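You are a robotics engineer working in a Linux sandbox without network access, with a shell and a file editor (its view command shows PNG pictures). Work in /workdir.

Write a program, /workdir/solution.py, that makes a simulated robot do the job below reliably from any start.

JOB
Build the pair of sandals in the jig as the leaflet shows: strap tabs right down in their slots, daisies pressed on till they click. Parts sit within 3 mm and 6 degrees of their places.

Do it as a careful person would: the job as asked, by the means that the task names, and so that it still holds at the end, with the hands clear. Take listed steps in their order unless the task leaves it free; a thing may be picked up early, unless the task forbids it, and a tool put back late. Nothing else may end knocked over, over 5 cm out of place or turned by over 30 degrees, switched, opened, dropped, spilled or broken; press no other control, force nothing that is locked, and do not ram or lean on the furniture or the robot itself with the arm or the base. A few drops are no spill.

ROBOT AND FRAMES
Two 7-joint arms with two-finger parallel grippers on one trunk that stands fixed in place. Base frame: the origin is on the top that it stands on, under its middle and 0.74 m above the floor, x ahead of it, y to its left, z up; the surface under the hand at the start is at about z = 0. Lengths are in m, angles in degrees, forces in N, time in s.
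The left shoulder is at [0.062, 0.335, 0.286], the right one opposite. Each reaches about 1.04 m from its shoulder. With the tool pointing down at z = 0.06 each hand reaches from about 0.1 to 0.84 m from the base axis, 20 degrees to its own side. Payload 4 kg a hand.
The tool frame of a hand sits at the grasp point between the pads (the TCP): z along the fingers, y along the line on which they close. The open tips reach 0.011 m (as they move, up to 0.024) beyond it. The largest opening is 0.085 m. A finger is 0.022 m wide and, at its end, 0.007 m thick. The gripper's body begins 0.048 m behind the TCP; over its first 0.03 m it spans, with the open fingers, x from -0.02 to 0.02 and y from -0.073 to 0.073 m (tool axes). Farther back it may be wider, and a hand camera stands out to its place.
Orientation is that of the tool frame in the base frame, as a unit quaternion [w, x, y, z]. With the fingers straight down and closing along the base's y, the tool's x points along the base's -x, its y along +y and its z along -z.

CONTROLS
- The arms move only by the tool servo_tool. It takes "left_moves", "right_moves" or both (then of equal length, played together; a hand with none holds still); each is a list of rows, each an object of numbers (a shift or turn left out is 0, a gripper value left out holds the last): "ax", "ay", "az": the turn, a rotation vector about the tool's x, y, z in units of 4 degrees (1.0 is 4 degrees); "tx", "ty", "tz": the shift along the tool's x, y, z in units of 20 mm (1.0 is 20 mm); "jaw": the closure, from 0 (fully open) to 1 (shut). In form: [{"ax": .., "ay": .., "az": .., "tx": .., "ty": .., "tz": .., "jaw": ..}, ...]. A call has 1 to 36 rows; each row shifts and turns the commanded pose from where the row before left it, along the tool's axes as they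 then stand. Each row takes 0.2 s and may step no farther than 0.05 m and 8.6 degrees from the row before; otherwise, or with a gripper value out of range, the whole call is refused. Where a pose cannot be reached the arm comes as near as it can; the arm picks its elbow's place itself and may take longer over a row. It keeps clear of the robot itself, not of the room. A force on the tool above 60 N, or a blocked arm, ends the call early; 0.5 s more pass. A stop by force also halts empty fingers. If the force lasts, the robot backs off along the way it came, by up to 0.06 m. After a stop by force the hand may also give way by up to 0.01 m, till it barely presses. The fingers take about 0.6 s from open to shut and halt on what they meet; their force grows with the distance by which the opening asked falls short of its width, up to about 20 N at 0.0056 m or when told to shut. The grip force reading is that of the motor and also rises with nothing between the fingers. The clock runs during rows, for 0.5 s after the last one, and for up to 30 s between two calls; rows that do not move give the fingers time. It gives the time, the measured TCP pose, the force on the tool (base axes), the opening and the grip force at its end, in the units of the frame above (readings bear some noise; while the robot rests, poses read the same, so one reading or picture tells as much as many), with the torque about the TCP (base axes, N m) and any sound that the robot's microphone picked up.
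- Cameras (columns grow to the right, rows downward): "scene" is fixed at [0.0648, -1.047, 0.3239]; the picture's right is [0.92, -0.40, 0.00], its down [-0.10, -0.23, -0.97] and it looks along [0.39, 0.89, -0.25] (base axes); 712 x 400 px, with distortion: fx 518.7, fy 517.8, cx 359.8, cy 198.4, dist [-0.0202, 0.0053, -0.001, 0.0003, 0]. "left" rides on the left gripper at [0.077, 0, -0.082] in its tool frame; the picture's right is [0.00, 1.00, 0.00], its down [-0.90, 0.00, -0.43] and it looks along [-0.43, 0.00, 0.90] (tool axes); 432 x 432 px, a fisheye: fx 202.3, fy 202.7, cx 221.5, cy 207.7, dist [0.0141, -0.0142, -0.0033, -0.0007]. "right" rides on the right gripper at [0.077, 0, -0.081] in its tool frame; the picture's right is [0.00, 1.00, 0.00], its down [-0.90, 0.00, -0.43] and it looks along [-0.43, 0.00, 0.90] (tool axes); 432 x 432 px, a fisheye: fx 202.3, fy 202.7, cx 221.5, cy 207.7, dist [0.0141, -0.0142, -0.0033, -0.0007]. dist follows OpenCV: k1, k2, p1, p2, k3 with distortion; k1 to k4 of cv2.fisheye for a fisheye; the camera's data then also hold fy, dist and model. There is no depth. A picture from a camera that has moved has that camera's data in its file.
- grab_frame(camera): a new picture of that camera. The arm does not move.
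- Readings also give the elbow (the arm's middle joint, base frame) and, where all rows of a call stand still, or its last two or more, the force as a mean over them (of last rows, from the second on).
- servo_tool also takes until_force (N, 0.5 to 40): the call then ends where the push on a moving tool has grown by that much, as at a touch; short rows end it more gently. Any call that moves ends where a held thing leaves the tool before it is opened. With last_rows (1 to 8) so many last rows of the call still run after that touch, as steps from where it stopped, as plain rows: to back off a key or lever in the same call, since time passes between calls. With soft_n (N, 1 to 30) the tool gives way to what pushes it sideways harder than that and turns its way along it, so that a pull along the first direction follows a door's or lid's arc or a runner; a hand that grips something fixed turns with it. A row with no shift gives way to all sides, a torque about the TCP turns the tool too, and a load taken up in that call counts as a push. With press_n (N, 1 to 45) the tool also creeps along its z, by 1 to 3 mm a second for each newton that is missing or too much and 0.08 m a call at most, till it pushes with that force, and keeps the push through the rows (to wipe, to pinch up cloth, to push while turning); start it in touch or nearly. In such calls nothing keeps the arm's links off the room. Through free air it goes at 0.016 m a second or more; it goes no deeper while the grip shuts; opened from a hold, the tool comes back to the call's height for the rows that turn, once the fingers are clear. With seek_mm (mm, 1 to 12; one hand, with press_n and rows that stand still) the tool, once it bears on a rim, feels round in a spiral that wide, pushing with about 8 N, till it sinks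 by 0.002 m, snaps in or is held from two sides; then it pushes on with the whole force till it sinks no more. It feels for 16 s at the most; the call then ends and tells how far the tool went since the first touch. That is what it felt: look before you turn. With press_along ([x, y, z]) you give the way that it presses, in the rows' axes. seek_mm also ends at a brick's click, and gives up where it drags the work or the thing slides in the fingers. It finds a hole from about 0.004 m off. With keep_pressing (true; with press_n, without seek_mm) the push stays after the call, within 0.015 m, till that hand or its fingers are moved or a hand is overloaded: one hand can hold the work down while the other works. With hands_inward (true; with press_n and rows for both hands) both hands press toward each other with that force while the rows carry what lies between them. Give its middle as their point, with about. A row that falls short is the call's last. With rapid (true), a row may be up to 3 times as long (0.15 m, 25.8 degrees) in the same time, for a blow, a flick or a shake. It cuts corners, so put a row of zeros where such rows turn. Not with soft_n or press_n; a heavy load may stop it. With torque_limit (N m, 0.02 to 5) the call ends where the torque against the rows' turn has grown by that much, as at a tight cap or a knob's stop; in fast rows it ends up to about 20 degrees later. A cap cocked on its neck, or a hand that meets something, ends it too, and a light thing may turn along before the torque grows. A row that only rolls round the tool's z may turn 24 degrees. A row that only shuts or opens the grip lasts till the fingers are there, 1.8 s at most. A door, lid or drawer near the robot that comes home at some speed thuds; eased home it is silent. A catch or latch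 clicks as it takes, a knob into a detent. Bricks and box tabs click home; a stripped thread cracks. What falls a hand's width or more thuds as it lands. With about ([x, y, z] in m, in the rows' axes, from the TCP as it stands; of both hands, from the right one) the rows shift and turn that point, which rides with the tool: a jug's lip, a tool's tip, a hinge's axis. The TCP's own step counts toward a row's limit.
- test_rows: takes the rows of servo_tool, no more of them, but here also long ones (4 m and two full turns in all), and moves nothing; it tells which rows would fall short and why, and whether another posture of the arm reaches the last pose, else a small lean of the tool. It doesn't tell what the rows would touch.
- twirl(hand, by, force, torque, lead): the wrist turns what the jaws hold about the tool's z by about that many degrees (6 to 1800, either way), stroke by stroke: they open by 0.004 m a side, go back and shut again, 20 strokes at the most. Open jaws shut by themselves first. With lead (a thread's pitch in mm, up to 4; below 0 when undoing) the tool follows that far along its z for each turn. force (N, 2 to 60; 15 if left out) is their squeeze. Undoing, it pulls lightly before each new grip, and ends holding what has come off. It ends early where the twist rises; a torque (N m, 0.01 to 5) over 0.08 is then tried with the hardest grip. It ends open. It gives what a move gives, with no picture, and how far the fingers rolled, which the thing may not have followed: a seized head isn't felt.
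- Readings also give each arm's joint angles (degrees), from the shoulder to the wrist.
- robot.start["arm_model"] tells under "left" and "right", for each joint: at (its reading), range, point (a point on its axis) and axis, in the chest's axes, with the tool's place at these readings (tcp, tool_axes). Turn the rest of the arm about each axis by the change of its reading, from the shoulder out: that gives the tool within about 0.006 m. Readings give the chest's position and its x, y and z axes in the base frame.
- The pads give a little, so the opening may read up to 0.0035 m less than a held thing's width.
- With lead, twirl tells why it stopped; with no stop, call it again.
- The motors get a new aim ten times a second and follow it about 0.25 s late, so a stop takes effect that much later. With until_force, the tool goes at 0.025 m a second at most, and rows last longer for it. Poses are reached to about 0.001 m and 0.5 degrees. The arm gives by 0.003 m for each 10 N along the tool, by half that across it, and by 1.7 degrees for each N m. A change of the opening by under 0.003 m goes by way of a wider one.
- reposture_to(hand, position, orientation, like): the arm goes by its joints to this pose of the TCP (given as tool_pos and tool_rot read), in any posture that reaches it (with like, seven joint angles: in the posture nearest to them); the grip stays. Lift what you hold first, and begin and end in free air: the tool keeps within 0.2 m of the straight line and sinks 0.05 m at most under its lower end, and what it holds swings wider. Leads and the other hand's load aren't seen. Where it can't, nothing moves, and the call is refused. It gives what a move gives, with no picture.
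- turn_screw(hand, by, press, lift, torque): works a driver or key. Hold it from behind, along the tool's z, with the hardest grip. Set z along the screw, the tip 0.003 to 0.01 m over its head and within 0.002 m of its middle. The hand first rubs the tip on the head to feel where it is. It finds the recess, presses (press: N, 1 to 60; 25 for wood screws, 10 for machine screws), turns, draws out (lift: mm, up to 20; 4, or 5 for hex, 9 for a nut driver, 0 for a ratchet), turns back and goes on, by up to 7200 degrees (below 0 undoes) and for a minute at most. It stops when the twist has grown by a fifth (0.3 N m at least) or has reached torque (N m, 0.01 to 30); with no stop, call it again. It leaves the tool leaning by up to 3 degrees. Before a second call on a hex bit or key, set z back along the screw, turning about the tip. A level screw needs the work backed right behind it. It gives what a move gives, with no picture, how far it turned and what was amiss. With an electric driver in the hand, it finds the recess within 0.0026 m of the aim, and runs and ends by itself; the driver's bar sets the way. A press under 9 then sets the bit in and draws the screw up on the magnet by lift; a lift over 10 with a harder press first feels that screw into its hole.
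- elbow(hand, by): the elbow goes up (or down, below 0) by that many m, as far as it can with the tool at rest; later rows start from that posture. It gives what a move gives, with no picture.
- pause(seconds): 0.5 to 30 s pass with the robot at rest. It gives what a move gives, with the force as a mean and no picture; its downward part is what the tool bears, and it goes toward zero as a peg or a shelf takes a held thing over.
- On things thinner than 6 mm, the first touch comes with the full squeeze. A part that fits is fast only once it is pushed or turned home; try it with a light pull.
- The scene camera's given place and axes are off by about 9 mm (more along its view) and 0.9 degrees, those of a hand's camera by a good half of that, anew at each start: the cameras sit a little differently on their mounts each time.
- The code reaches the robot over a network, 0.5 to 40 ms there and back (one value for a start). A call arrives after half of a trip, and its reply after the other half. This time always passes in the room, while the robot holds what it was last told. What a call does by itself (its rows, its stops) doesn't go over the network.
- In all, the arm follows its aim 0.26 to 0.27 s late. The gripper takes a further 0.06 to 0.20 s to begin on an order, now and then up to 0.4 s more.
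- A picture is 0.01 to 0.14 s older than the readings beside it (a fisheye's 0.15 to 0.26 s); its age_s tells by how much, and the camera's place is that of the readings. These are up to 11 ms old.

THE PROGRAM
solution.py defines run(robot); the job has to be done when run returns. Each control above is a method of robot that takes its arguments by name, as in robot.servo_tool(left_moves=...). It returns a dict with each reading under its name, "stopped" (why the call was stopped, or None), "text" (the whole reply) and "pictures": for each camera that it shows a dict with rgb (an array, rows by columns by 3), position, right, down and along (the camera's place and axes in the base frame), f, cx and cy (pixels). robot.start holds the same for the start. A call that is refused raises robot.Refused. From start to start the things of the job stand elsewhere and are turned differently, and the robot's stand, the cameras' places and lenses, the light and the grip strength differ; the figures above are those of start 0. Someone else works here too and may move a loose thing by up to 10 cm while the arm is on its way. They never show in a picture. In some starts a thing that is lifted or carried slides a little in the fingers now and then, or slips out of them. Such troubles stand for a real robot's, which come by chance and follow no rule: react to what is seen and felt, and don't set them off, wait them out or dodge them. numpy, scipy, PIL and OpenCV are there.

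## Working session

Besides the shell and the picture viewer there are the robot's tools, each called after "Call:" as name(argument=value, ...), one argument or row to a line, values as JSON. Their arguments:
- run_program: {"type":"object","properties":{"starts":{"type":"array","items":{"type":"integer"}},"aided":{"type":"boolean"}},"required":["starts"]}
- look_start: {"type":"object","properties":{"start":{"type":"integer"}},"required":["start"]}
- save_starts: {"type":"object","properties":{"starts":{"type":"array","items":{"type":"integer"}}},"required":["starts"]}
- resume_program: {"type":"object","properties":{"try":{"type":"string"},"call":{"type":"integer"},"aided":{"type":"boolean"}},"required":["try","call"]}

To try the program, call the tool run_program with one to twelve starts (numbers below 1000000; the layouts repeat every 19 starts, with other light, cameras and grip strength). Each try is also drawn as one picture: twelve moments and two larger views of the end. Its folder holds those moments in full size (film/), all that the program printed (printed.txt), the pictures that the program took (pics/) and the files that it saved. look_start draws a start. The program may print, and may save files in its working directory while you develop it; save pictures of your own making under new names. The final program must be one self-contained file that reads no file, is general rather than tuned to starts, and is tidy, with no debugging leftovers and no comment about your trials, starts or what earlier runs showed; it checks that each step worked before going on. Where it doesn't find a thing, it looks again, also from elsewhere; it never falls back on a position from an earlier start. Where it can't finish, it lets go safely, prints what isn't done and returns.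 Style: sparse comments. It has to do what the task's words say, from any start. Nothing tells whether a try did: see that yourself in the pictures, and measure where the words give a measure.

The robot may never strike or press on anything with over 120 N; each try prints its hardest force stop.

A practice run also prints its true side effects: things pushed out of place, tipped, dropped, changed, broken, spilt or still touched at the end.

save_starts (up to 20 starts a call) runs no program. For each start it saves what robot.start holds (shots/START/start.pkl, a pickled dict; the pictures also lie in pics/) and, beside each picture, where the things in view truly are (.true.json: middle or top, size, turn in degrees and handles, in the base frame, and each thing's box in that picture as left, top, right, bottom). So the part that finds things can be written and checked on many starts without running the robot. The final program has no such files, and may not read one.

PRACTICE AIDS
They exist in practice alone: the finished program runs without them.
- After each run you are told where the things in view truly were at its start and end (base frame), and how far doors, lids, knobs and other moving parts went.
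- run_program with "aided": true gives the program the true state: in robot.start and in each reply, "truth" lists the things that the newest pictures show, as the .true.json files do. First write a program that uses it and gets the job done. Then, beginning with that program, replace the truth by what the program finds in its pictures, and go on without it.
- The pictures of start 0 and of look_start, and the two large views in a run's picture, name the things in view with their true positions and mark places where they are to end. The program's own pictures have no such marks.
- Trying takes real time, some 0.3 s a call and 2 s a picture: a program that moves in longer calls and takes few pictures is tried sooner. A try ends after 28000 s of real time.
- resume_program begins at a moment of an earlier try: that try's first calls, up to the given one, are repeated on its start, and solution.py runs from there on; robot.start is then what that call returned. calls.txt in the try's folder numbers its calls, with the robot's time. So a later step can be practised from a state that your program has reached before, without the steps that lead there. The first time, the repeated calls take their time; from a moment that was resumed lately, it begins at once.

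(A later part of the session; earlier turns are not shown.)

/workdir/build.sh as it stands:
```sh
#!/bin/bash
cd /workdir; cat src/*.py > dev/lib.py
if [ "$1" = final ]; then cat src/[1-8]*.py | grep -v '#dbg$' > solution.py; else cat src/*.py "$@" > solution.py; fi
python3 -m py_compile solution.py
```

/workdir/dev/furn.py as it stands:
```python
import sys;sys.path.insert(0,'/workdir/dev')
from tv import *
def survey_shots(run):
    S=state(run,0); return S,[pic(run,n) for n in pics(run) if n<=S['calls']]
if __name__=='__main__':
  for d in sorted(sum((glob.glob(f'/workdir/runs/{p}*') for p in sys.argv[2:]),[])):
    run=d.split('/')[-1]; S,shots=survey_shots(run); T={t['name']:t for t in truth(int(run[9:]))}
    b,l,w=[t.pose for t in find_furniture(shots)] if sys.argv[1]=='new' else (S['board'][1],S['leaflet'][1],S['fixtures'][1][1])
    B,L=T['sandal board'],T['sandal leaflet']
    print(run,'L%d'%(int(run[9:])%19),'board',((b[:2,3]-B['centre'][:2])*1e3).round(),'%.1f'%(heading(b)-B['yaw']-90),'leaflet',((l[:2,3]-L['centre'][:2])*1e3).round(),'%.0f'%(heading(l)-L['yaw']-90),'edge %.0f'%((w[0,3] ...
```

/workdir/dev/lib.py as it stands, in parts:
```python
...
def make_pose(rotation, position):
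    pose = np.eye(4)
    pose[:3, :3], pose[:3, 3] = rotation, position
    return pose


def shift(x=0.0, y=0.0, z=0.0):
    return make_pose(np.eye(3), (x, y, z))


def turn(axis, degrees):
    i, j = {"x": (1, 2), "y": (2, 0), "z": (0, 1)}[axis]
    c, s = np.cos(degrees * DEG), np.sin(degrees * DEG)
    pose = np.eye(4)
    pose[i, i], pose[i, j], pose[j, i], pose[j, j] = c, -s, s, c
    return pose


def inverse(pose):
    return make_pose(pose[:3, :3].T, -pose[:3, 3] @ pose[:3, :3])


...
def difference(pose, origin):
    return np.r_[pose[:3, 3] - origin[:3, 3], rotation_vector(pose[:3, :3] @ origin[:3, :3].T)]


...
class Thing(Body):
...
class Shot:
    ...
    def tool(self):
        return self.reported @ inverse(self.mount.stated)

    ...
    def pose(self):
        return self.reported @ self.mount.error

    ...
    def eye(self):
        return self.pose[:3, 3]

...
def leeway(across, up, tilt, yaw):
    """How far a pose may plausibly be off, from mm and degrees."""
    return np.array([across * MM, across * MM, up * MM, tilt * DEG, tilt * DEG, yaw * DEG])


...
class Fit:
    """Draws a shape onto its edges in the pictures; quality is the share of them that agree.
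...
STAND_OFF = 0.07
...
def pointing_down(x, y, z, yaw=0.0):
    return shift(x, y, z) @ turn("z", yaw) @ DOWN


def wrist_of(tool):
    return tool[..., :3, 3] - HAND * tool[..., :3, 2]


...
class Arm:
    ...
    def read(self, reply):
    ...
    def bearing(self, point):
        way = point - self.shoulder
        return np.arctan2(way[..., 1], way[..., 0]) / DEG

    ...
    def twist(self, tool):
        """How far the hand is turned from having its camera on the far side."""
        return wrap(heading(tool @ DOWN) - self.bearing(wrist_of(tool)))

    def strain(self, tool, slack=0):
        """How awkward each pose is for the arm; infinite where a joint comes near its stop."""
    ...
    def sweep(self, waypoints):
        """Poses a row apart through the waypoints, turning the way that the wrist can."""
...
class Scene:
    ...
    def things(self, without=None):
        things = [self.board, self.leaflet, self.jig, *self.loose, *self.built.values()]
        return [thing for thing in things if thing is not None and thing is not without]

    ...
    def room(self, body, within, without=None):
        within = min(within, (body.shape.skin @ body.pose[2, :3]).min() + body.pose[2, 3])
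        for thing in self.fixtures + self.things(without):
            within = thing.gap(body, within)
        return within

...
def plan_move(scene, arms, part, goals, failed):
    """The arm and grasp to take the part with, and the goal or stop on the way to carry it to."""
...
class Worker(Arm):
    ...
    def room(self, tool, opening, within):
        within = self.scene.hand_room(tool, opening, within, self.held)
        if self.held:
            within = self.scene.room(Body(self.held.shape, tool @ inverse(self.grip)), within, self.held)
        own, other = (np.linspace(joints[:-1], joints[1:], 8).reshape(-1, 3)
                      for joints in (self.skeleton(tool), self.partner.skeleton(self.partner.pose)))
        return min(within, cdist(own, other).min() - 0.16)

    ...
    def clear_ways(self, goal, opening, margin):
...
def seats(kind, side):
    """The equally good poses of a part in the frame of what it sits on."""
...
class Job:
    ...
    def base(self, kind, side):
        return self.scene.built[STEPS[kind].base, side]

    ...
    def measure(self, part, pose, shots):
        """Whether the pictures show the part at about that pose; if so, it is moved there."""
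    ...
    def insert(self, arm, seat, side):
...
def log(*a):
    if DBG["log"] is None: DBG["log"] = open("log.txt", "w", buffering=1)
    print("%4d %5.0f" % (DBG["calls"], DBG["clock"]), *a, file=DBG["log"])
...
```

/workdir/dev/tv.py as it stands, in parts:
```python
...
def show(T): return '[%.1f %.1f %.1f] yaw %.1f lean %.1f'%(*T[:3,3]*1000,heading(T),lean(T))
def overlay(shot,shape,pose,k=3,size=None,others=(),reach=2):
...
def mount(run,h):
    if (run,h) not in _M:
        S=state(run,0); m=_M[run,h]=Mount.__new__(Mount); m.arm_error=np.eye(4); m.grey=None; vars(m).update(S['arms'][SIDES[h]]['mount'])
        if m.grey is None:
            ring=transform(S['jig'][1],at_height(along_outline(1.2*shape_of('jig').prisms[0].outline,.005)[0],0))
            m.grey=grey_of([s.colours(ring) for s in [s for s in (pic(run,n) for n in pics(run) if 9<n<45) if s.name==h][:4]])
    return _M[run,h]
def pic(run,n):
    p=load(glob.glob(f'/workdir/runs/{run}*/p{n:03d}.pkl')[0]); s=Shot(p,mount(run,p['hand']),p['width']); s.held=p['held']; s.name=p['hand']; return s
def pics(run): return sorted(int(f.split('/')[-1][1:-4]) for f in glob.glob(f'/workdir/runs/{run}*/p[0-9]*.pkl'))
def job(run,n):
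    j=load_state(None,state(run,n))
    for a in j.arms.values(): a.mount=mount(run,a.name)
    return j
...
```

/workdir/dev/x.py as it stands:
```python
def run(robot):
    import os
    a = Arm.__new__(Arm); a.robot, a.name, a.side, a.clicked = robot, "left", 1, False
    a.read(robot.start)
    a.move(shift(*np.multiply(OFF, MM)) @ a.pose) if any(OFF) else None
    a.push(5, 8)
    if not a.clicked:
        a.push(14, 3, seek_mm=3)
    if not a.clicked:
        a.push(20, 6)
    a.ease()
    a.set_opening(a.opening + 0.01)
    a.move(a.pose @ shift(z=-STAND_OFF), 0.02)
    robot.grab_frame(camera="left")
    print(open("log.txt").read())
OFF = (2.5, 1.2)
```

Call:
resume_program(
  try="018_start82",
  call=517,
)

```text
start 82: the program ran to its end; ended at 774 s after 6 calls; force stops 0; side effects: none; picture: runs/020_start82/film.png
truly, at the start (base frame, m): sandal jig middle [0.336, -0.21, 0.019], turned -90.0 degrees; left rubber sole middle [0.344, 0.079, 0.023], turned -90.0 degrees; left cork platform middle [0.31, -0.028, 0.017], turned 93.0 degrees; left footbed middle [0.344, 0.231, 0.014], turned -76.0 degrees; toe strap middle [0.509, 0.13, 0.037], turned -90.0 degrees; instep strap middle [0.509, 0.01, 0.042], turned -90.0 degrees; right rubber sole middle [0.344, -0.394, 0.023], turned -90.0 degrees; right cork platform middle [0.251, -0.697, 0.013], turned -119.0 degrees; right footbed middle [0.286, -0.517, 0.014], turned -110.0 degrees; toe strap middle [0.572, -0.47, 0.026], turned 45.0 degrees; instep strap middle [0.472, -0.59, 0.04], turned 71.0 degrees; daisy middle [0.697, 0.079, 0.005], turned 150.0 degrees; daisy middle [0.509, -0.25, 0.014], turned -11.0 degrees; sandal leaflet middle [0.649, -0.208, 0.133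], turned -91.0 degrees; sandal board middle [0.374, -0.21, 0.013], turned -90.0 degrees
truly, at the end (base frame, m): sandal jig middle [0.336, -0.21, 0.019], turned -90.0 degrees; left rubber sole middle [0.34, -0.154, 0.035], turned -90.0 degrees; left cork platform middle [0.34, -0.154, 0.037], turned -90.0 degrees; left footbed middle [0.34, -0.154, 0.05], turned -90.0 degrees; toe strap middle [0.381, -0.154, 0.066], turned -90.0 degrees; instep strap middle [0.329, -0.149, 0.071], turned -90.0 degrees; right rubber sole middle [0.34, -0.266, 0.035], turned -90.0 degrees; right cork platform middle [0.34, -0.266, 0.037], turned -90.0 degrees; right footbed middle [0.34, -0.266, 0.05], turned -90.0 degrees; toe strap middle [0.38, -0.266, 0.066], turned 90.0 degrees; instep strap middle [0.328, -0.271, 0.071], turned 90.0 degrees; daisy middle [0.381, -0.154, 0.092], turned 90.0 degrees; daisy middle [0.509, -0.25, 0.014], turned -11.0 degrees; sandal board middle [0.374, -0.21, 0.013], turned -90.0 degrees; sandal leaflet middle [0.649, -0.208, 0.133], turned -91.0 degrees
   1   763    . left 3  err 1.0 0.0 [ 383.2 -144.2  120.9] F [0.1 0.2 0.3] J [  3  59 -55  97   1  28  77] w 28.4 
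   2   765    . left 8 {'press_n': 5} err 4.3 0.2 [ 384.1 -145.3  116.8] F [-0.2  1.3  6.1] J [  3  59 -55  97   1  27  77] w 28.4 
   3   771    . left 3 {'press_n': 14, 'seek_mm': 3} err 4.4 0.7 [ 385.4 -144.1  112.8] F [-1.1 -0.1  2.1] J [  3  60 -54  96   2  28  77] w 28.4 the left tool went since the first touch: [0.0015, 0.0013, -0.004] heard: snap stopped in row 3: it sank and bears again, or is held from two sides
   4   772    . left 2  err 0.3 0.0 [ 385.5 -144.   112.5] F [ 0.5 -0.1  0. ] J [  3  60 -54  96   2  28  77] w 38.9 
   5   774    . left 6  err 0.6 0.0 [405.  -97.8 162.1] F [-0.5 -0.2 -0.4] J [ -5  56 -58  96   1  36  78] w 38.9
```

```bash
cd /workdir; sed -i 's/^OFF = .*/OFF = (2.5, 1.2)/' dev/x.py && ./build.sh dev/x.py
```

```text
(no output)
```

Call:
resume_program(
  try="018_start82",
  call=517,
)

```text
start 82: the program ran to its end; ended at 773 s after 6 calls; force stops 0; side effects: none; picture: runs/021_start82/film.png
truly, at the start (base frame, m): sandal jig middle [0.336, -0.21, 0.019], turned -90.0 degrees; left rubber sole middle [0.344, 0.079, 0.023], turned -90.0 degrees; left cork platform middle [0.31, -0.028, 0.017], turned 93.0 degrees; left footbed middle [0.344, 0.231, 0.014], turned -76.0 degrees; toe strap middle [0.509, 0.13, 0.037], turned -90.0 degrees; instep strap middle [0.509, 0.01, 0.042], turned -90.0 degrees; right rubber sole middle [0.344, -0.394, 0.023], turned -90.0 degrees; right cork platform middle [0.251, -0.697, 0.013], turned -119.0 degrees; right footbed middle [0.286, -0.517, 0.014], turned -110.0 degrees; toe strap middle [0.572, -0.47, 0.026], turned 45.0 degrees; instep strap middle [0.472, -0.59, 0.04], turned 71.0 degrees; daisy middle [0.697, 0.079, 0.005], turned 150.0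 degrees; daisy middle [0.509, -0.25, 0.014], turned -11.0 degrees; sandal leaflet middle [0.649, -0.208, 0.133], turned -91.0 degrees; sandal board middle [0.374, -0.21, 0.013], turned -90.0 degrees
truly, at the end (base frame, m): sandal jig middle [0.336, -0.21, 0.019], turned -90.0 degrees; left rubber sole middle [0.34, -0.154, 0.035], turned -90.0 degrees; left cork platform middle [0.339, -0.153, 0.037], turned -90.0 degrees; left footbed middle [0.339, -0.153, 0.05], turned -90.0 degrees; toe strap middle [0.379, -0.152, 0.066], turned -90.0 degrees; instep strap middle [0.328, -0.148, 0.071], turned -90.0 degrees; right rubber sole middle [0.34, -0.266, 0.035], turned -90.0 degrees; right cork platform middle [0.34, -0.266, 0.037], turned -90.0 degrees; right footbed middle [0.34, -0.266, 0.05], turned -90.0 degrees; toe strap middle [0.38, -0.266, 0.066], turned 90.0 degrees; instep strap middle [0.328, -0.271, 0.071], turned 90.0 degrees; daisy middle [0.379, -0.152, 0.092], turned 90.0 degrees; daisy middle [0.509, -0.25, 0.014], turned -11.0 degrees; sandal board middle [0.374, -0.21, 0.013], turned -90.0 degrees; sandal leaflet middle [0.649, -0.208, 0.133], turned -91.0 degrees
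   1   763    . left 3  err 1.1 0.0 [ 385.7 -142.9  121.8] F [-0.1 -0.2 -0.3] J [  3  59 -55  96   1  28  77] w 28.4 
   2   765    . left 8 {'press_n': 5} err 4.8 0.2 [ 386.1 -142.9  117. ] F [-0.7 -0.8  3.9] J [  2  60 -55  96   1  28  77] w 28.4 
   3   770    . left 3 {'press_n': 14, 'seek_mm': 3} err 5.7 0.2 [ 382.4 -142.4  112.7] F [ 1.  -0.8  1.6] J [  2  60 -55  97   2  26  77] w 28.4 the left tool went since the first touch: [-0.0037, 0.0009, -0.0041] heard: snap stopped in row 3: it sank and bears again, or is held from two sides
   4   771    . left 2  err 0.1 0.0 [ 382.3 -142.4  112.6] F [-0.2 -0.1  0. ] J [  2  60 -55  97   2  26  77] w 38.7 
   5   773    . left 6  err 0.5 0.0 [400.4 -96.  162.3] F [ 0.4 -0.1 -0.3] J [ -6  55 -59  98   1  34  78] w 38.7
```

```bash
cd /workdir && ls runs/019_start82/ runs/019_start82/pics runs/019_start82/film | head -40; python3 - <<'E'
import cv2,glob,numpy as np
ims=[]
for r in ('019','020','021'):
    f=sorted(glob.glob(f'/workdir/runs/{r}_start82/pics/*left*.png'))[-1]
    im=cv2.imread(f)[170:330,140:300]; ims.append(cv2.resize(im,None,fx=3,fy=3,interpolation=cv2.INTER_CUBIC))
cv2.imwrite('/workdir/v/a.png',np.hstack(ims))
E
```

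```text
runs/019_start82/:
calls.txt
film
film.png
log.txt
pics
printed.txt
solution.py

runs/019_start82/film:
00_0s.png
01_31s.png
02_61s.png
03_111s.png
04_141s.png
05_178s.png
06_240s.png
07_310s.png
08_416s.png
09_516s.png
10_637s.png
11_770s.png

runs/019_start82/pics:
566_left.json
566_left.png
```

View /workdir/v/a.png

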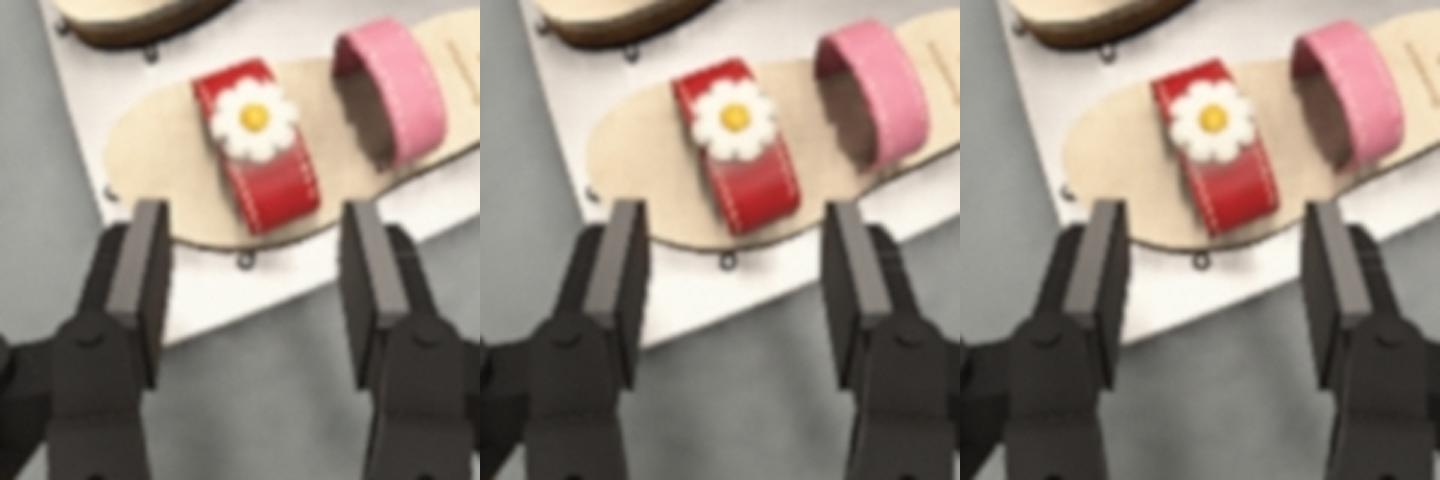

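```bash
cd /workdir && ./L 018_start96 330 415 | cut -c1-200; cat > /tmp/w.py <<'E'
import sys,re;sys.path.insert(0,'/workdir/dev')
from tv import *
j=job('018_start82',470); sc=j.scene
part=[p for p in sc.loose if p.kind=='daisy' and p.pose[1,3]>0][0]
part.pose=shift(.6967,.0783,-.0005)@turn('z',15.7)
goals=[j.base('daisy',1).pose@s for s in seats('daisy',1)]
arm,grasp,target=plan_move(sc,[j.arms[1],j.arms[-1]],part,goals,[])
arm.partner.pose=arm.partner.rest
arm.pose=pointing_down(.42,.0457,.22,arm.bearing(np.array([.42,.0457,.22]))); arm.opening=.085
goal=part.pose@grasp.tool@shift(z=-STAND_OFF)
print(show(goal),grasp.opening,arm.strain(goal),arm.strain(goal,slack=1))
for op in (grasp.opening,.085):
    print(op,[round(arm.room(shift(z=z)@goal,op,.03)*1e3,1) for z in (0,.02,.05,.1,.15,.2)], [round(arm.room(goal@shift(z=-z),op,.03)*1e3,1) for z in (0,.02,.05,.1,.15,.2)])
print([arm.strain(shift(z=z)@goal,slack=1) for z in (0,.02,.05,.1,.15,.2)])
print([np.linalg.norm(wrist_of(shift(z=z)@goal)-arm.shoulder) for z in (0,.02,.05,.1,.15,.2)])
for t in sc.fixtures+[sc.leaflet]: print(t.kind,show(t.pose))
E
python3 /tmp/w.py
```

```text
 330 461 seated rise 0.3 toe strap [378.8 -67.0 40.5] yaw -179.6 lean 0.0 d [-0.1 -0.6 0.3 0. -0. 0.3] q 0.87
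 330 461 ===== instep strap 1
 338 471 locate instep strap [658.2 222.7 61.6] yaw -38.9 lean 179.1 d [-0.3 -0.3 -0.2 -0.2 1.9 1.4] q 0.70
 338 471 plan l179/15(2.8) l180/15(0.4) l180/60(1.6) l90/30(0.4) l90/60(2.0) l0/30(0.4) 612
 341 487 . left UNWIND err 0.2 0.3 [420.1 229.1 219.8] F [0. 0.1 0. ] w 85.0 
 342 488 SETBACK the left hand has no clear way
 348 494 locate instep strap [658.1 222.7 63.0] yaw 36.0 lean 179.5 d [-0.2 -0. 1.4 -0.1 -0.6 -1.1] q 0.66
 348 494 plan l180/30(2.6) l180/30(2.3) l180/60(1.9) l90/30(0.6) l90/60(2.2) l0/30(0.6) 718
 351 505 hover instep strap [657.8 223.3 62.9] yaw 57.6 lean 179.6 d [-0.2 0.7 -0.1 0. -0.1 -0.6] q 0.70
 354 511 width 0.0547 0.055213426144618126 off -0.3 0.5
 356 512 grip [-0.6 -0.4 0.7 -2.2 -0.7 -0.7] q 0.80
 359 519 grip [ 0.1 -0.1 0.5 -0.5 -0.7 -0. ] q 0.87
 361 522 . left 7 {'until_force': 2.5} err 3.3 0.3 [422.5 262.1 42. ] F [ 0.7 1. -0.2] w 54.7 stopped in row 6: touch
 369 530 locate instep strap [419.8 273.3 71.0] yaw -63.9 lean 175.8 d [ 5.4 1.8 0.3 5.7 3.5 178.5] q 0.75
 369 530 plan l176/60(1.8) l90/30(0.6) l90/60(2.2) l0/30(0.6) 74
 372 540 . left UNWIND err 0.6 0.3 [420.4 328. 220.4] F [ 0.2 -0.1 0.1] w 85.1 
 373 541 SETBACK the left hand has no clear way
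 379 547 locate instep strap [419.8 273.5 70.7] yaw -72.7 lean 175.9 d [-0. 0.2 -0.3 0.3 0.1 0.3] q 0.80
 379 547 plan l176/45(2.0) l90/45(2.3) l90/60(2.6) l0/30(0.9) 169
 382 552 hover instep strap [419.7 273.3 70.7] yaw -67.3 lean 175.7 d [-0.1 -0.2 0. -0.2 0. -0.5] q 0.76
 385 558 width 0.0529 0.05221342614461812 off -0.8 0.5
 387 560 grip [-1.5 1.2 0.1 1.3 0.5 0.8] q 0.76
 390 566 grip [-0.2 -0.1 -0.4 -0. 0.4 -0.2] q 0.68
 392 569 . left 7 {'until_force': 2.5} err 3.7 0.3 [412.7 351.2 32.9] F [-0.2 -0.3 -0.7] w 52.9 stopped in row 5: touch
 400 576 locate instep strap [429.0 378.2 21.1] yaw 61.6 lean 90.6 d [ 0.8 0.9 1.4 88.3 154.6 1.1] q 0.72
 400 576 plan l91/61(2.7) l0/30(0.9) 15
 403 589 . left UNWIND err 0.5 0.3 [419.6 267.8 219.8] F [ 0. -0.5 -0.7] w 85.2 
 407 593 . left UNWIND err 0.4 0.3 [419.8 267.6 220.3] F [ 1.2 -0.2 -0.6] w 85.2 
 408 594 SETBACK the left hand has no clear way
 414 599 locate instep strap [428.7 378.3 20.6] yaw 61.4 lean 91.4 d [-0.3 0.2 -0.5 0.9 -0. 0.3] q 0.75
 414 599 plan l91/61(4.2) l0/30(2.1) 22
plan l0/30(2.5) l0/30(1.7) 166
[655.6 83.2 87.5] yaw 173.2 lean 150.0 0.045 0.0057414529405157705 0.0057414529405157705
0.045 [np.float64(12.5), np.float64(14.9), np.float64(18.5), np.float64(24.8), 30.0, 30.0] [np.float64(12.5), np.float64(18.2), np.float64(26.1), 30.0, 30.0, 30.0]
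0.085 [np.float64(5.5), np.float64(4.6), np.float64(3.5), np.float64(18.9), 30.0, 30.0] [np.float64(5.5), np.float64(5.0), np.float64(15.8), 30.0, 30.0, 30.0]
[np.float64(0.0057414529405157705), np.float64(0.0057414529405157705), np.float64(0.0057414529405157705), np.float64(0.0057414529405157705), np.float64(0.0057414529405157705), np.float64(0.0057414529405157705)]
[np.float64(0.5023990374378267), np.float64(0.5055664767892252), np.float64(0.511748441038166), np.float64(0.525707276905629), np.float64(0.5439207801491593), np.float64(0.5659783469043745)]
trunk [0.0 0.0 0.0] yaw 0.0 lean 0.0
wall [747.0 -207.8 0.0] yaw 0.1 lean 0.0
leaflet [650.0 -207.5 0.0] yaw -0.5 lean 0.0
```

```bash
cd /workdir && cat > /tmp/w.py <<'E'
import sys,re;sys.path.insert(0,'/workdir/dev')
from tv import *
run='018_start96'
j=job(run,331); sc=j.scene
part=[p for p in sc.loose if p.kind=='instep strap' and p.pose[1,3]>0][0]
for n,c in ((338,(.658,.2227,.03)),(369,(.42,.273,.04)),(400,(.42,.36,.02))):
    ns=[k for k in pics(run) if k<=n][-2:]; shots=[pic(run,k) for k in ns]
    lib.note=lambda *a:None
    print(j.measure(part,shift(*c)@shift(*-part.shape.middle),shots),show(part.pose))
    goals=[j.base(part.kind,1).pose@s for s in seats(part.kind,1)]
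    arm,grasp,target=plan_move(sc,[j.arms[1],j.arms[-1]],part,goals,[])
    arm.partner.pose=arm.partner.rest
    p=np.array([.42,.3,.22]); arm.pose=pointing_down(*p,arm.bearing(p)); arm.opening=.085
    goal=part.pose@grasp.tool@shift(z=-STAND_OFF)
    print(show(goal),goal[:3,2],grasp.opening,arm.strain(goal),arm.strain(goal,slack=1),arm.twist(goal))
    for op in (grasp.opening,.085):
        print(op,np.array([arm.room(shift(z=z)@goal,op,.03)*1e3 for z in (0,.02,.05,.1,.15,.2)]), np.array([arm.room(goal@shift(z=-z),op,.03)*1e3 for z in (0,.02,.05,.1,.15,.2)]))
        print('ways',[len(list(arm.clear_ways(goal,op,m))) for m in (.012,.005)])
    print(np.array([arm.strain(shift(z=z)@goal,slack=1) for z in (0,.02,.05,.1,.15,.2)]))
    print(np.array([np.linalg.norm(wrist_of(shift(z=z)@goal)-arm.shoulder) for z in (0,.02,.05,.1,.15,.2)]))
    way=arm.sweep([arm.pose,goal]); print(np.array([arm.strain(t,slack=1) for t in way])); print(np.array([arm.room(t,grasp.opening,.03)*1e3 for t in way]))
E
python3 /tmp/w.py; awk '$1>=400 && $1<=408' runs/018_start96/log.txt | cut -c1-200
```

```text
True [658.2 222.7 61.6] yaw -39.4 lean 179.1
plan l179/15(2.8) l180/15(0.4) l180/60(1.6) l90/30(0.4) l90/60(2.0) l0/30(0.4) 612
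[662.9 243.4 101.2] yaw -106.9 lean 164.5 [-0.06 -0.26 -0.96] 0.07021342614461813 0.16233275253916504 0.16233275253916504 79.57050722327597
0.07021342614461813 [5.62 4.58 2.01 5.62 5.62 5.62] [ 5.62  4.33  2.39 -0.85 -4.09 -7.32]
ways [0, 0]
0.085 [4.65 4.58 2.01 4.65 4.65 4.65] [ 4.65  3.36  1.42 -1.82 -5.06 -8.29]
ways [0, 0]
[0.16 0.16 0.16 0.21 0.59 1.99]
[0.63 0.64 0.64 0.66 0.68 0.7 ]
[0.   0.   0.   0.   0.   0.01 0.01 0.02 0.04 0.06 0.08 0.12 0.16]
[30.   30.   30.   30.   30.   30.   30.   21.74  5.67 14.17 21.4   3.4   5.62]
True [419.8 273.3 71.0] yaw 116.4 lean 175.8
plan l176/60(1.5) l90/30(0.4) l90/60(2.0) l0/30(0.4) 67
[382.7 339.1 73.4] yaw 112.3 lean 120.0 [ 0.39 -0.77 -0.5 ] 0.07021342614461813 1.1525985765219255 1.1525985765219255 -109.07528239379198
0.07021342614461813 [30. 30. 30. 30. 30. 30.] [30. 30. 30. 30. 30. 30.]
ways [0, 0]
0.085 [30. 30. 30. 30. 30. 30.] [30. 30. 30. 30. 30. 30.]
ways [0, 0]
[1.15 1.15 1.15 1.15 1.15 1.15]
[0.32 0.32 0.32 0.32 0.33 0.35]
[0.86 1.59 2.11 2.08 1.38 0.84  inf  inf 1.64 1.14 0.9  1.15]
[30. 30. 30. 30. 30. 30. 30. 30. 30. 30. 30. 30.]
True [428.9 378.2 21.1] yaw 61.5 lean 90.6
plan l91/61(2.2) l0/30(0.4) 15
[374.5 284.6 66.3] yaw -121.8 lean 119.4 [ 0.44  0.75 -0.49] 0.07021342614461813 1.493912640946333 1.493912640946333 118.39241143972475
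0.07021342614461813 [30. 30. 30. 30. 30. 30.] [30. 30. 30. 30. 30. 30.]
ways [0, 0]
0.085 [30. 30. 30. 30. 30. 30.] [30. 30. 30. 30. 30. 30.]
ways [0, 0]
[1.49 1.49 1.49 1.49 1.49 1.49]
[0.34 0.33 0.33 0.33 0.34 0.36]
[0.83 1.54 2.13  inf 1.79 0.8   inf  inf  inf 1.63 1.13 1.18 1.49]
[30. 30. 30. 30. 30. 30. 30. 30. 30. 30. 30. 30. 30.]
 400   576 locate instep strap [429.0 378.2 21.1] yaw 61.6 lean 90.6 d [  0.8   0.9   1.4  88.3 154.6   1.1] q 0.72
 400   576 plan l91/61(2.7) l0/30(0.9) 15
 401   583    . left 5 {'until_force': 10} err 1.8 0.1 [429.  268.5 218.3] F [ 0.6 -0.2  0.5] J [ 94  22  88 125  -9  35 -37] w 85.2 
 402   584    . left 3  err 1.0 0.1 [419.8 267.5 218.3] F [-0.8 -0.2  0.4] J [ 97  22  90 126  -9  35 -38] w 85.2 
 403   589    . left UNWIND  err 0.5 0.3 [419.6 267.8 219.8] F [ 0.  -0.5 -0.7] J [ 10  14   0 108   0  58   0] w 85.2 
 404   590    . left 2  err 0.3 0.0 [419.6 267.8 219.5] F [-1.  -1.1  0.1] J [ 10  14   0 108   0  58   0] w 85.2 
 405   591    . left 3 {'until_force': 10} err 0.5 0.0 [419.8 267.6 220.4] F [-0.4 -0.2 -1.1] J [ 10  13   0 108   0  58   0] w 85.2 
 406   592    . left 3  err 0.1 0.0 [419.8 267.6 220.3] F [-0.2 -0.2  0. ] J [ 10  14   0 108   0  58   0] w 85.2 
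 407   593    . left UNWIND  err 0.4 0.3 [419.8 267.6 220.3] F [ 1.2 -0.2 -0.6] J [ 10  14   0 108   0  58   0] w 85.2 
 408   594    . left 2  err 0.0 0.0 [419.8 267.6 220.3] F [ 1.4 -0.3  0.6] J [ 10  14   0 108   0  58   0] w 85.2 
 408   594 SETBACK the left hand has no clear way
```

```bash
cd /workdir && cat dev/mc.py; sed -n 1,110p src/10_geom.py; cat dev/lib.py | head -20; cat build.sh
```

```text
import sys;sys.path.insert(0,'/workdir/dev')
from furn import *
rng=np.random.default_rng(int(sys.argv[1])); lib.log=lambda *a:None; n=bad=0
for run in ('015_start47','015_start40','017_start79','015_start50'):
    for f in sorted(glob.glob(f'/workdir/runs/{run}/s[0-9]*.pkl')):
        for rep in range(3):
            j=job(run,int(f[-7:-4])); sc=j.scene; kind,side=j.missing()[0]; part=j.pick_part(kind,side); p0=part.pose
            if not part.quality: continue
            for _ in range(60):
                a=rng.uniform(0,6.3); part.pose=shift(*rng.uniform(.03,.1)*np.array([np.cos(a),np.sin(a)]))@p0
                P=transform(part.pose,part.shape.skin); on=(sc.board.outside(sc.board.local(P*[1,1,0]+[0,0,.004]))<0).any()
                part.pose=shift(z=.0092*on-P[:,2].min())@part.pose
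                if sc.room(Body(part.shape,shift(z=.002)@part.pose),.002,part)>.001 and P[:,0].min()>.11: break
            else: continue
            n+=1
            try: plan_move(sc,list(j.arms.values()),part,[j.base(kind,side).pose@s for s in seats(kind,side)],[])
            except Setback: bad+=1; print(run,f[-7:-4],kind,side,show(part.pose),[(t.kind,round(t.gap(Body(part.shape,shift(z=.01)@part.pose) if t is sc.board else part,.03)*1e3)) for t in sc.fixtures+sc.things(part) if t.gap(part,.03)<.03],flush=True); pickle.dump((run,int(f[-7:-4]),part.pose),open(f'/tmp/bad{sys.argv[1]}_{bad}.pkl','wb'))
print(bad,'of',n)
"""Builds the pair of sandals in the jig, in the order of the leaflet."""
import re
from collections import namedtuple
from contextlib import suppress
from copy import copy
from functools import cached_property, lru_cache
from itertools import chain, islice, product
from operator import itemgetter

import cv2
import numpy as np
from scipy import ndimage
from scipy.interpolate import CubicSpline
from scipy.optimize import least_squares
from scipy.spatial import cKDTree
from scipy.spatial.distance import cdist
from scipy.spatial.transform import Rotation

MM = 1e-3
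DEG = np.pi / 180
UP = np.array([0.0, 0.0, 1.0])
SIDES = {"left": 1, "right": -1}


# ---------------------------------------------------------------- poses

def unit(v):
    return v / (np.linalg.norm(v, axis=-1, keepdims=True) + 1e-12)


def make_pose(rotation, position):
    pose = np.eye(4)
    pose[:3, :3], pose[:3, 3] = rotation, position
    return pose


def shift(x=0.0, y=0.0, z=0.0):
    return make_pose(np.eye(3), (x, y, z))


def turn(axis, degrees):
    i, j = {"x": (1, 2), "y": (2, 0), "z": (0, 1)}[axis]
    c, s = np.cos(degrees * DEG), np.sin(degrees * DEG)
    pose = np.eye(4)
    pose[i, i], pose[i, j], pose[j, i], pose[j, j] = c, -s, s, c
    return pose


def inverse(pose):
    return make_pose(pose[:3, :3].T, -pose[:3, 3] @ pose[:3, :3])


def transform(pose, points):
    return np.asarray(points, float) @ pose[:3, :3].T + pose[:3, 3]


def rotation_matrix(vector):
    return cv2.Rodrigues(np.array(vector, float))[0]


def rotation_vector(matrix):
    return Rotation.from_matrix(matrix).as_rotvec()


def nudged(pose, change):
    """The pose shifted by change[:3] and turned in place by change[3:6], in base axes."""
    return make_pose(rotation_matrix(change[3:6]) @ pose[:3, :3], pose[:3, 3] + change[:3])


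def difference(pose, origin):
    return np.r_[pose[:3, 3] - origin[:3, 3], rotation_vector(pose[:3, :3] @ origin[:3, :3].T)]


def apart(a, b):
    """Distance and angle in degrees between two poses."""
    change = difference(a, b)
    return np.linalg.norm(change[:3]), np.linalg.norm(change[3:]) / DEG


def angle_between(a, b):
    return np.arccos(np.clip((unit(a) * unit(b)).sum(-1), -1, 1)) / DEG


def wrap(degrees):
    return (degrees + 180) % 360 - 180


def heading(pose):
    return np.arctan2(pose[..., 1, 0] - pose[..., 0, 1], pose[..., 0, 0] + pose[..., 1, 1]) / DEG


def lean(pose):
    return np.arccos(np.clip(pose[..., 2, 2], -1, 1)) / DEG


def levelled(pose, height=None):
    x, y, z = pose[:3, 3]
    return shift(x, y, z if height is None else height) @ turn("z", heading(pose))


# ---------------------------------------------------------------- shapes

def rectangle(x0, x1, y0, y1):
    return np.array([(x0, y0), (x1, y0), (x1, y1), (x0, y1)], float)


def circle(x, y, radius, corners=16):
    angles = np.arange(corners) * 2 * np.pi / corners
    return np.c_[x + radius * np.cos(angles), y + radius * np.sin(angles)]

"""Builds the pair of sandals in the jig, in the order of the leaflet."""
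import re
from collections import namedtuple
from contextlib import suppress
from copy import copy
from functools import cached_property, lru_cache
from itertools import chain, islice, product
from operator import itemgetter

import cv2
import numpy as np
from scipy import ndimage
from scipy.interpolate import CubicSpline
from scipy.optimize import least_squares
from scipy.spatial import cKDTree
from scipy.spatial.distance import cdist
from scipy.spatial.transform import Rotation

MM = 1e-3
DEG = np.pi / 180
#!/bin/bash
cd /workdir; cat src/*.py > dev/lib.py
if [ "$1" = final ]; then cat src/[1-8]*.py | grep -v '#dbg$' > solution.py; else cat src/*.py "$@" > solution.py; fi
python3 -m py_compile solution.py
```

```bash
cd /workdir && cat > /tmp/b.py <<'E'
import sys,re;sys.path.insert(0,'/workdir/dev')
from tv import *
ims=[]
for run,n,side in (('018_start95',395,1),('018_start82',342,1)):
    j=job(run,n); sc=j.scene; s=pic(run,n); base=sc.built['footbed',side]
    held=Thing(s.held[0],s.tool@inverse(s.held[2]),s.held[1]); oth=sc.things(base)+[held]
    for sp,re_ in ((leeway(10,.1,.01,10),(9,6,3,2)),(leeway(3,.1,.01,3),(4,3,2)),(leeway(3,.1,.01,3),(3,2))):
        f=Fit(base.shape,[s],base.pose,sp,re_,oth); print(run,difference(f.pose,base.pose)*1e3,f.quality,f.count)
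    ims.append(overlay(s,base.shape,f.pose,3,(800,700),oth))
cv2.imwrite('/workdir/v/a.png',np.hstack(ims))
E
python3 /tmp/b.py
```

```text
018_start95 [-5.66 -0.73 -0.   -0.    0.    3.99] 0.33983925333127196 113
018_start95 [ 0.29 -0.6  -0.   -0.   -0.   -3.89] 0.4567948906836528 82
018_start95 [ 0.38 -0.56 -0.   -0.   -0.   -2.99] 0.4650028974517542 82
018_start82 [ 0.31 -0.09 -0.    0.    0.   -0.74] 0.5021593619068183 227
018_start82 [ 0.31 -0.1   0.    0.    0.   -0.7 ] 0.49869045305639165 227
018_start82 [ 0.29 -0.1  -0.    0.    0.   -0.77] 0.4955948796766746 228
```

View /workdir/v/a.png

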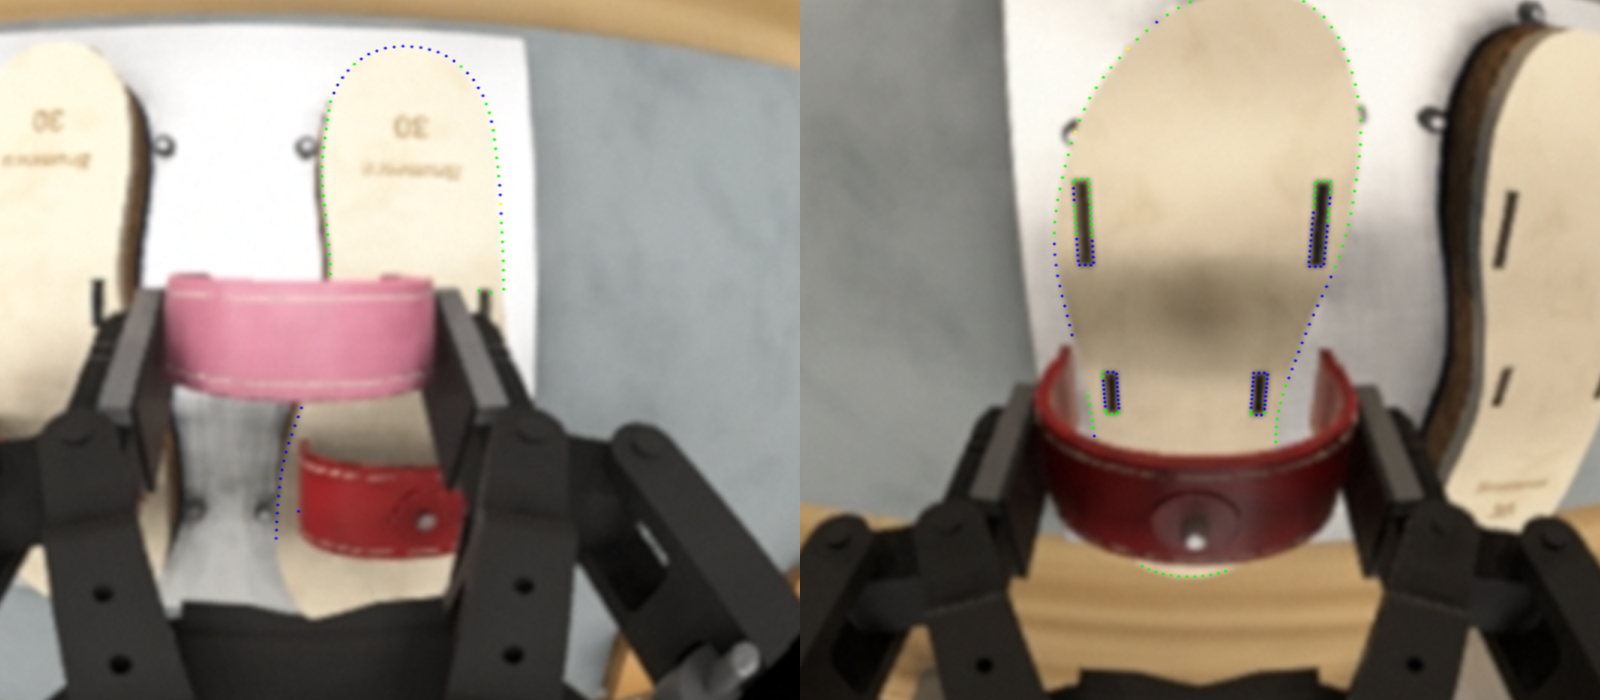

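```bash
cd /workdir && cat > /tmp/c.py <<'E'
import sys,re;sys.path.insert(0,'/workdir/dev')
from tv import *
V=lambda s:np.array(s.split(),float)
for run in ('018_start80','018_start82','018_start96','018_start95','018_start97','018_start98'):
    L=open(glob.glob(f'/workdir/runs/{run}*/log.txt')[0]).read().split('\n'); P={}
    for l in L:
        m=re.search(r'^ *(\d+) .*\. (left|right) .*err \S+ \S+ \[(.*?)\] F',l)
        if m: P[int(m[1])]=(m[2],V(m[3]))
    D={'left':[],'right':[]}
    for n in pics(run):
        if n-1 in P:
            s=pic(run,n)
            if s.name==P[n-1][0]: D[s.name].append((s.reported[:3,3]*1e3-P[n-1][1],s.tool[:3,:3]))
    for h in D:
        A=np.vstack([np.c_[np.eye(3),R] for d,R in D[h]]); y=np.concatenate([d for d,R in D[h]]); x=np.linalg.lstsq(A,y,rcond=None)[0]
        print(run,h,x,'res %.2f'%(A@x-y).std(),'start',mount(run,h).stated[:3,3]*1e3,'true',(make_pose(mount(run,h).stated[:3,:3],x[3:]/1e3)@mount(run,h).error)[:3,3]*1e3)
E
python3 /tmp/c.py
```

```text
018_start80 left [ -0.37   0.47  -0.17  76.85   0.09 -81.52] res 0.16 start [ 77.35   0.6  -81.05] true [ 74.61   5.32 -85.86]
018_start80 right [  0.22  -0.4    0.28  76.85   0.09 -81.8 ] res 0.16 start [ 76.73  -0.28 -81.78] true [ 71.03   0.71 -74.16]
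018_start82 left [  0.07  -0.45  -0.23  76.93   0.02 -81.61] res 0.16 start [ 76.88  -0.37 -81.42] true [ 83.48  -1.4  -87.92]
018_start82 right [ -0.23   0.37   0.51  76.87   0.09 -81.48] res 0.15 start [ 77.18   0.13 -82.22] true [ 77.02   1.88 -71.93]
018_start96 left [  0.47   0.35  -0.09  76.89  -0.08 -81.43] res 0.16 start [ 76.64   0.26 -81.26] true [ 73.64  -3.39 -82.93]
018_start96 right [ -0.42  -0.16   0.52  76.89  -0.03 -81.51] res 0.15 start [ 77.64  -0.07 -81.96] true [ 82.85   0.61 -87.86]
018_start95 left [ -0.51  -0.13   0.01  76.9    0.18 -81.31] res 0.16 start [ 77.34   0.16 -81.56] true [ 78.27  -4.16 -83.23]
018_start95 right [  0.44   0.11   0.68  76.91   0.17 -81.29] res 0.15 start [ 76.43   0.26 -81.86] true [ 75.54   2.44 -74.95]
018_start97 left [ -0.32   0.49  -0.28  76.89  -0.05 -81.54] res 0.16 start [ 77.21   0.61 -81.39] true [ 79.84   1.7  -77.83]
018_start97 right [  0.34  -0.28   0.64  76.16   0.01 -79.72] res 0.16 start [ 75.81  -0.37 -80.38] true [ 82.05  -2.07 -92.56]
018_start98 left [  0.05   0.51  -0.15  76.9    0.09 -81.64] res 0.15 start [ 76.64   0.43 -81.47] true [ 76.63   5.31 -83.15]
018_start98 right [ -0.24  -0.27   0.43  76.87  -0.   -81.55] res 0.17 start [ 77.12  -0.37 -81.78] true [ 73.4    0.63 -68.6 ]
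```

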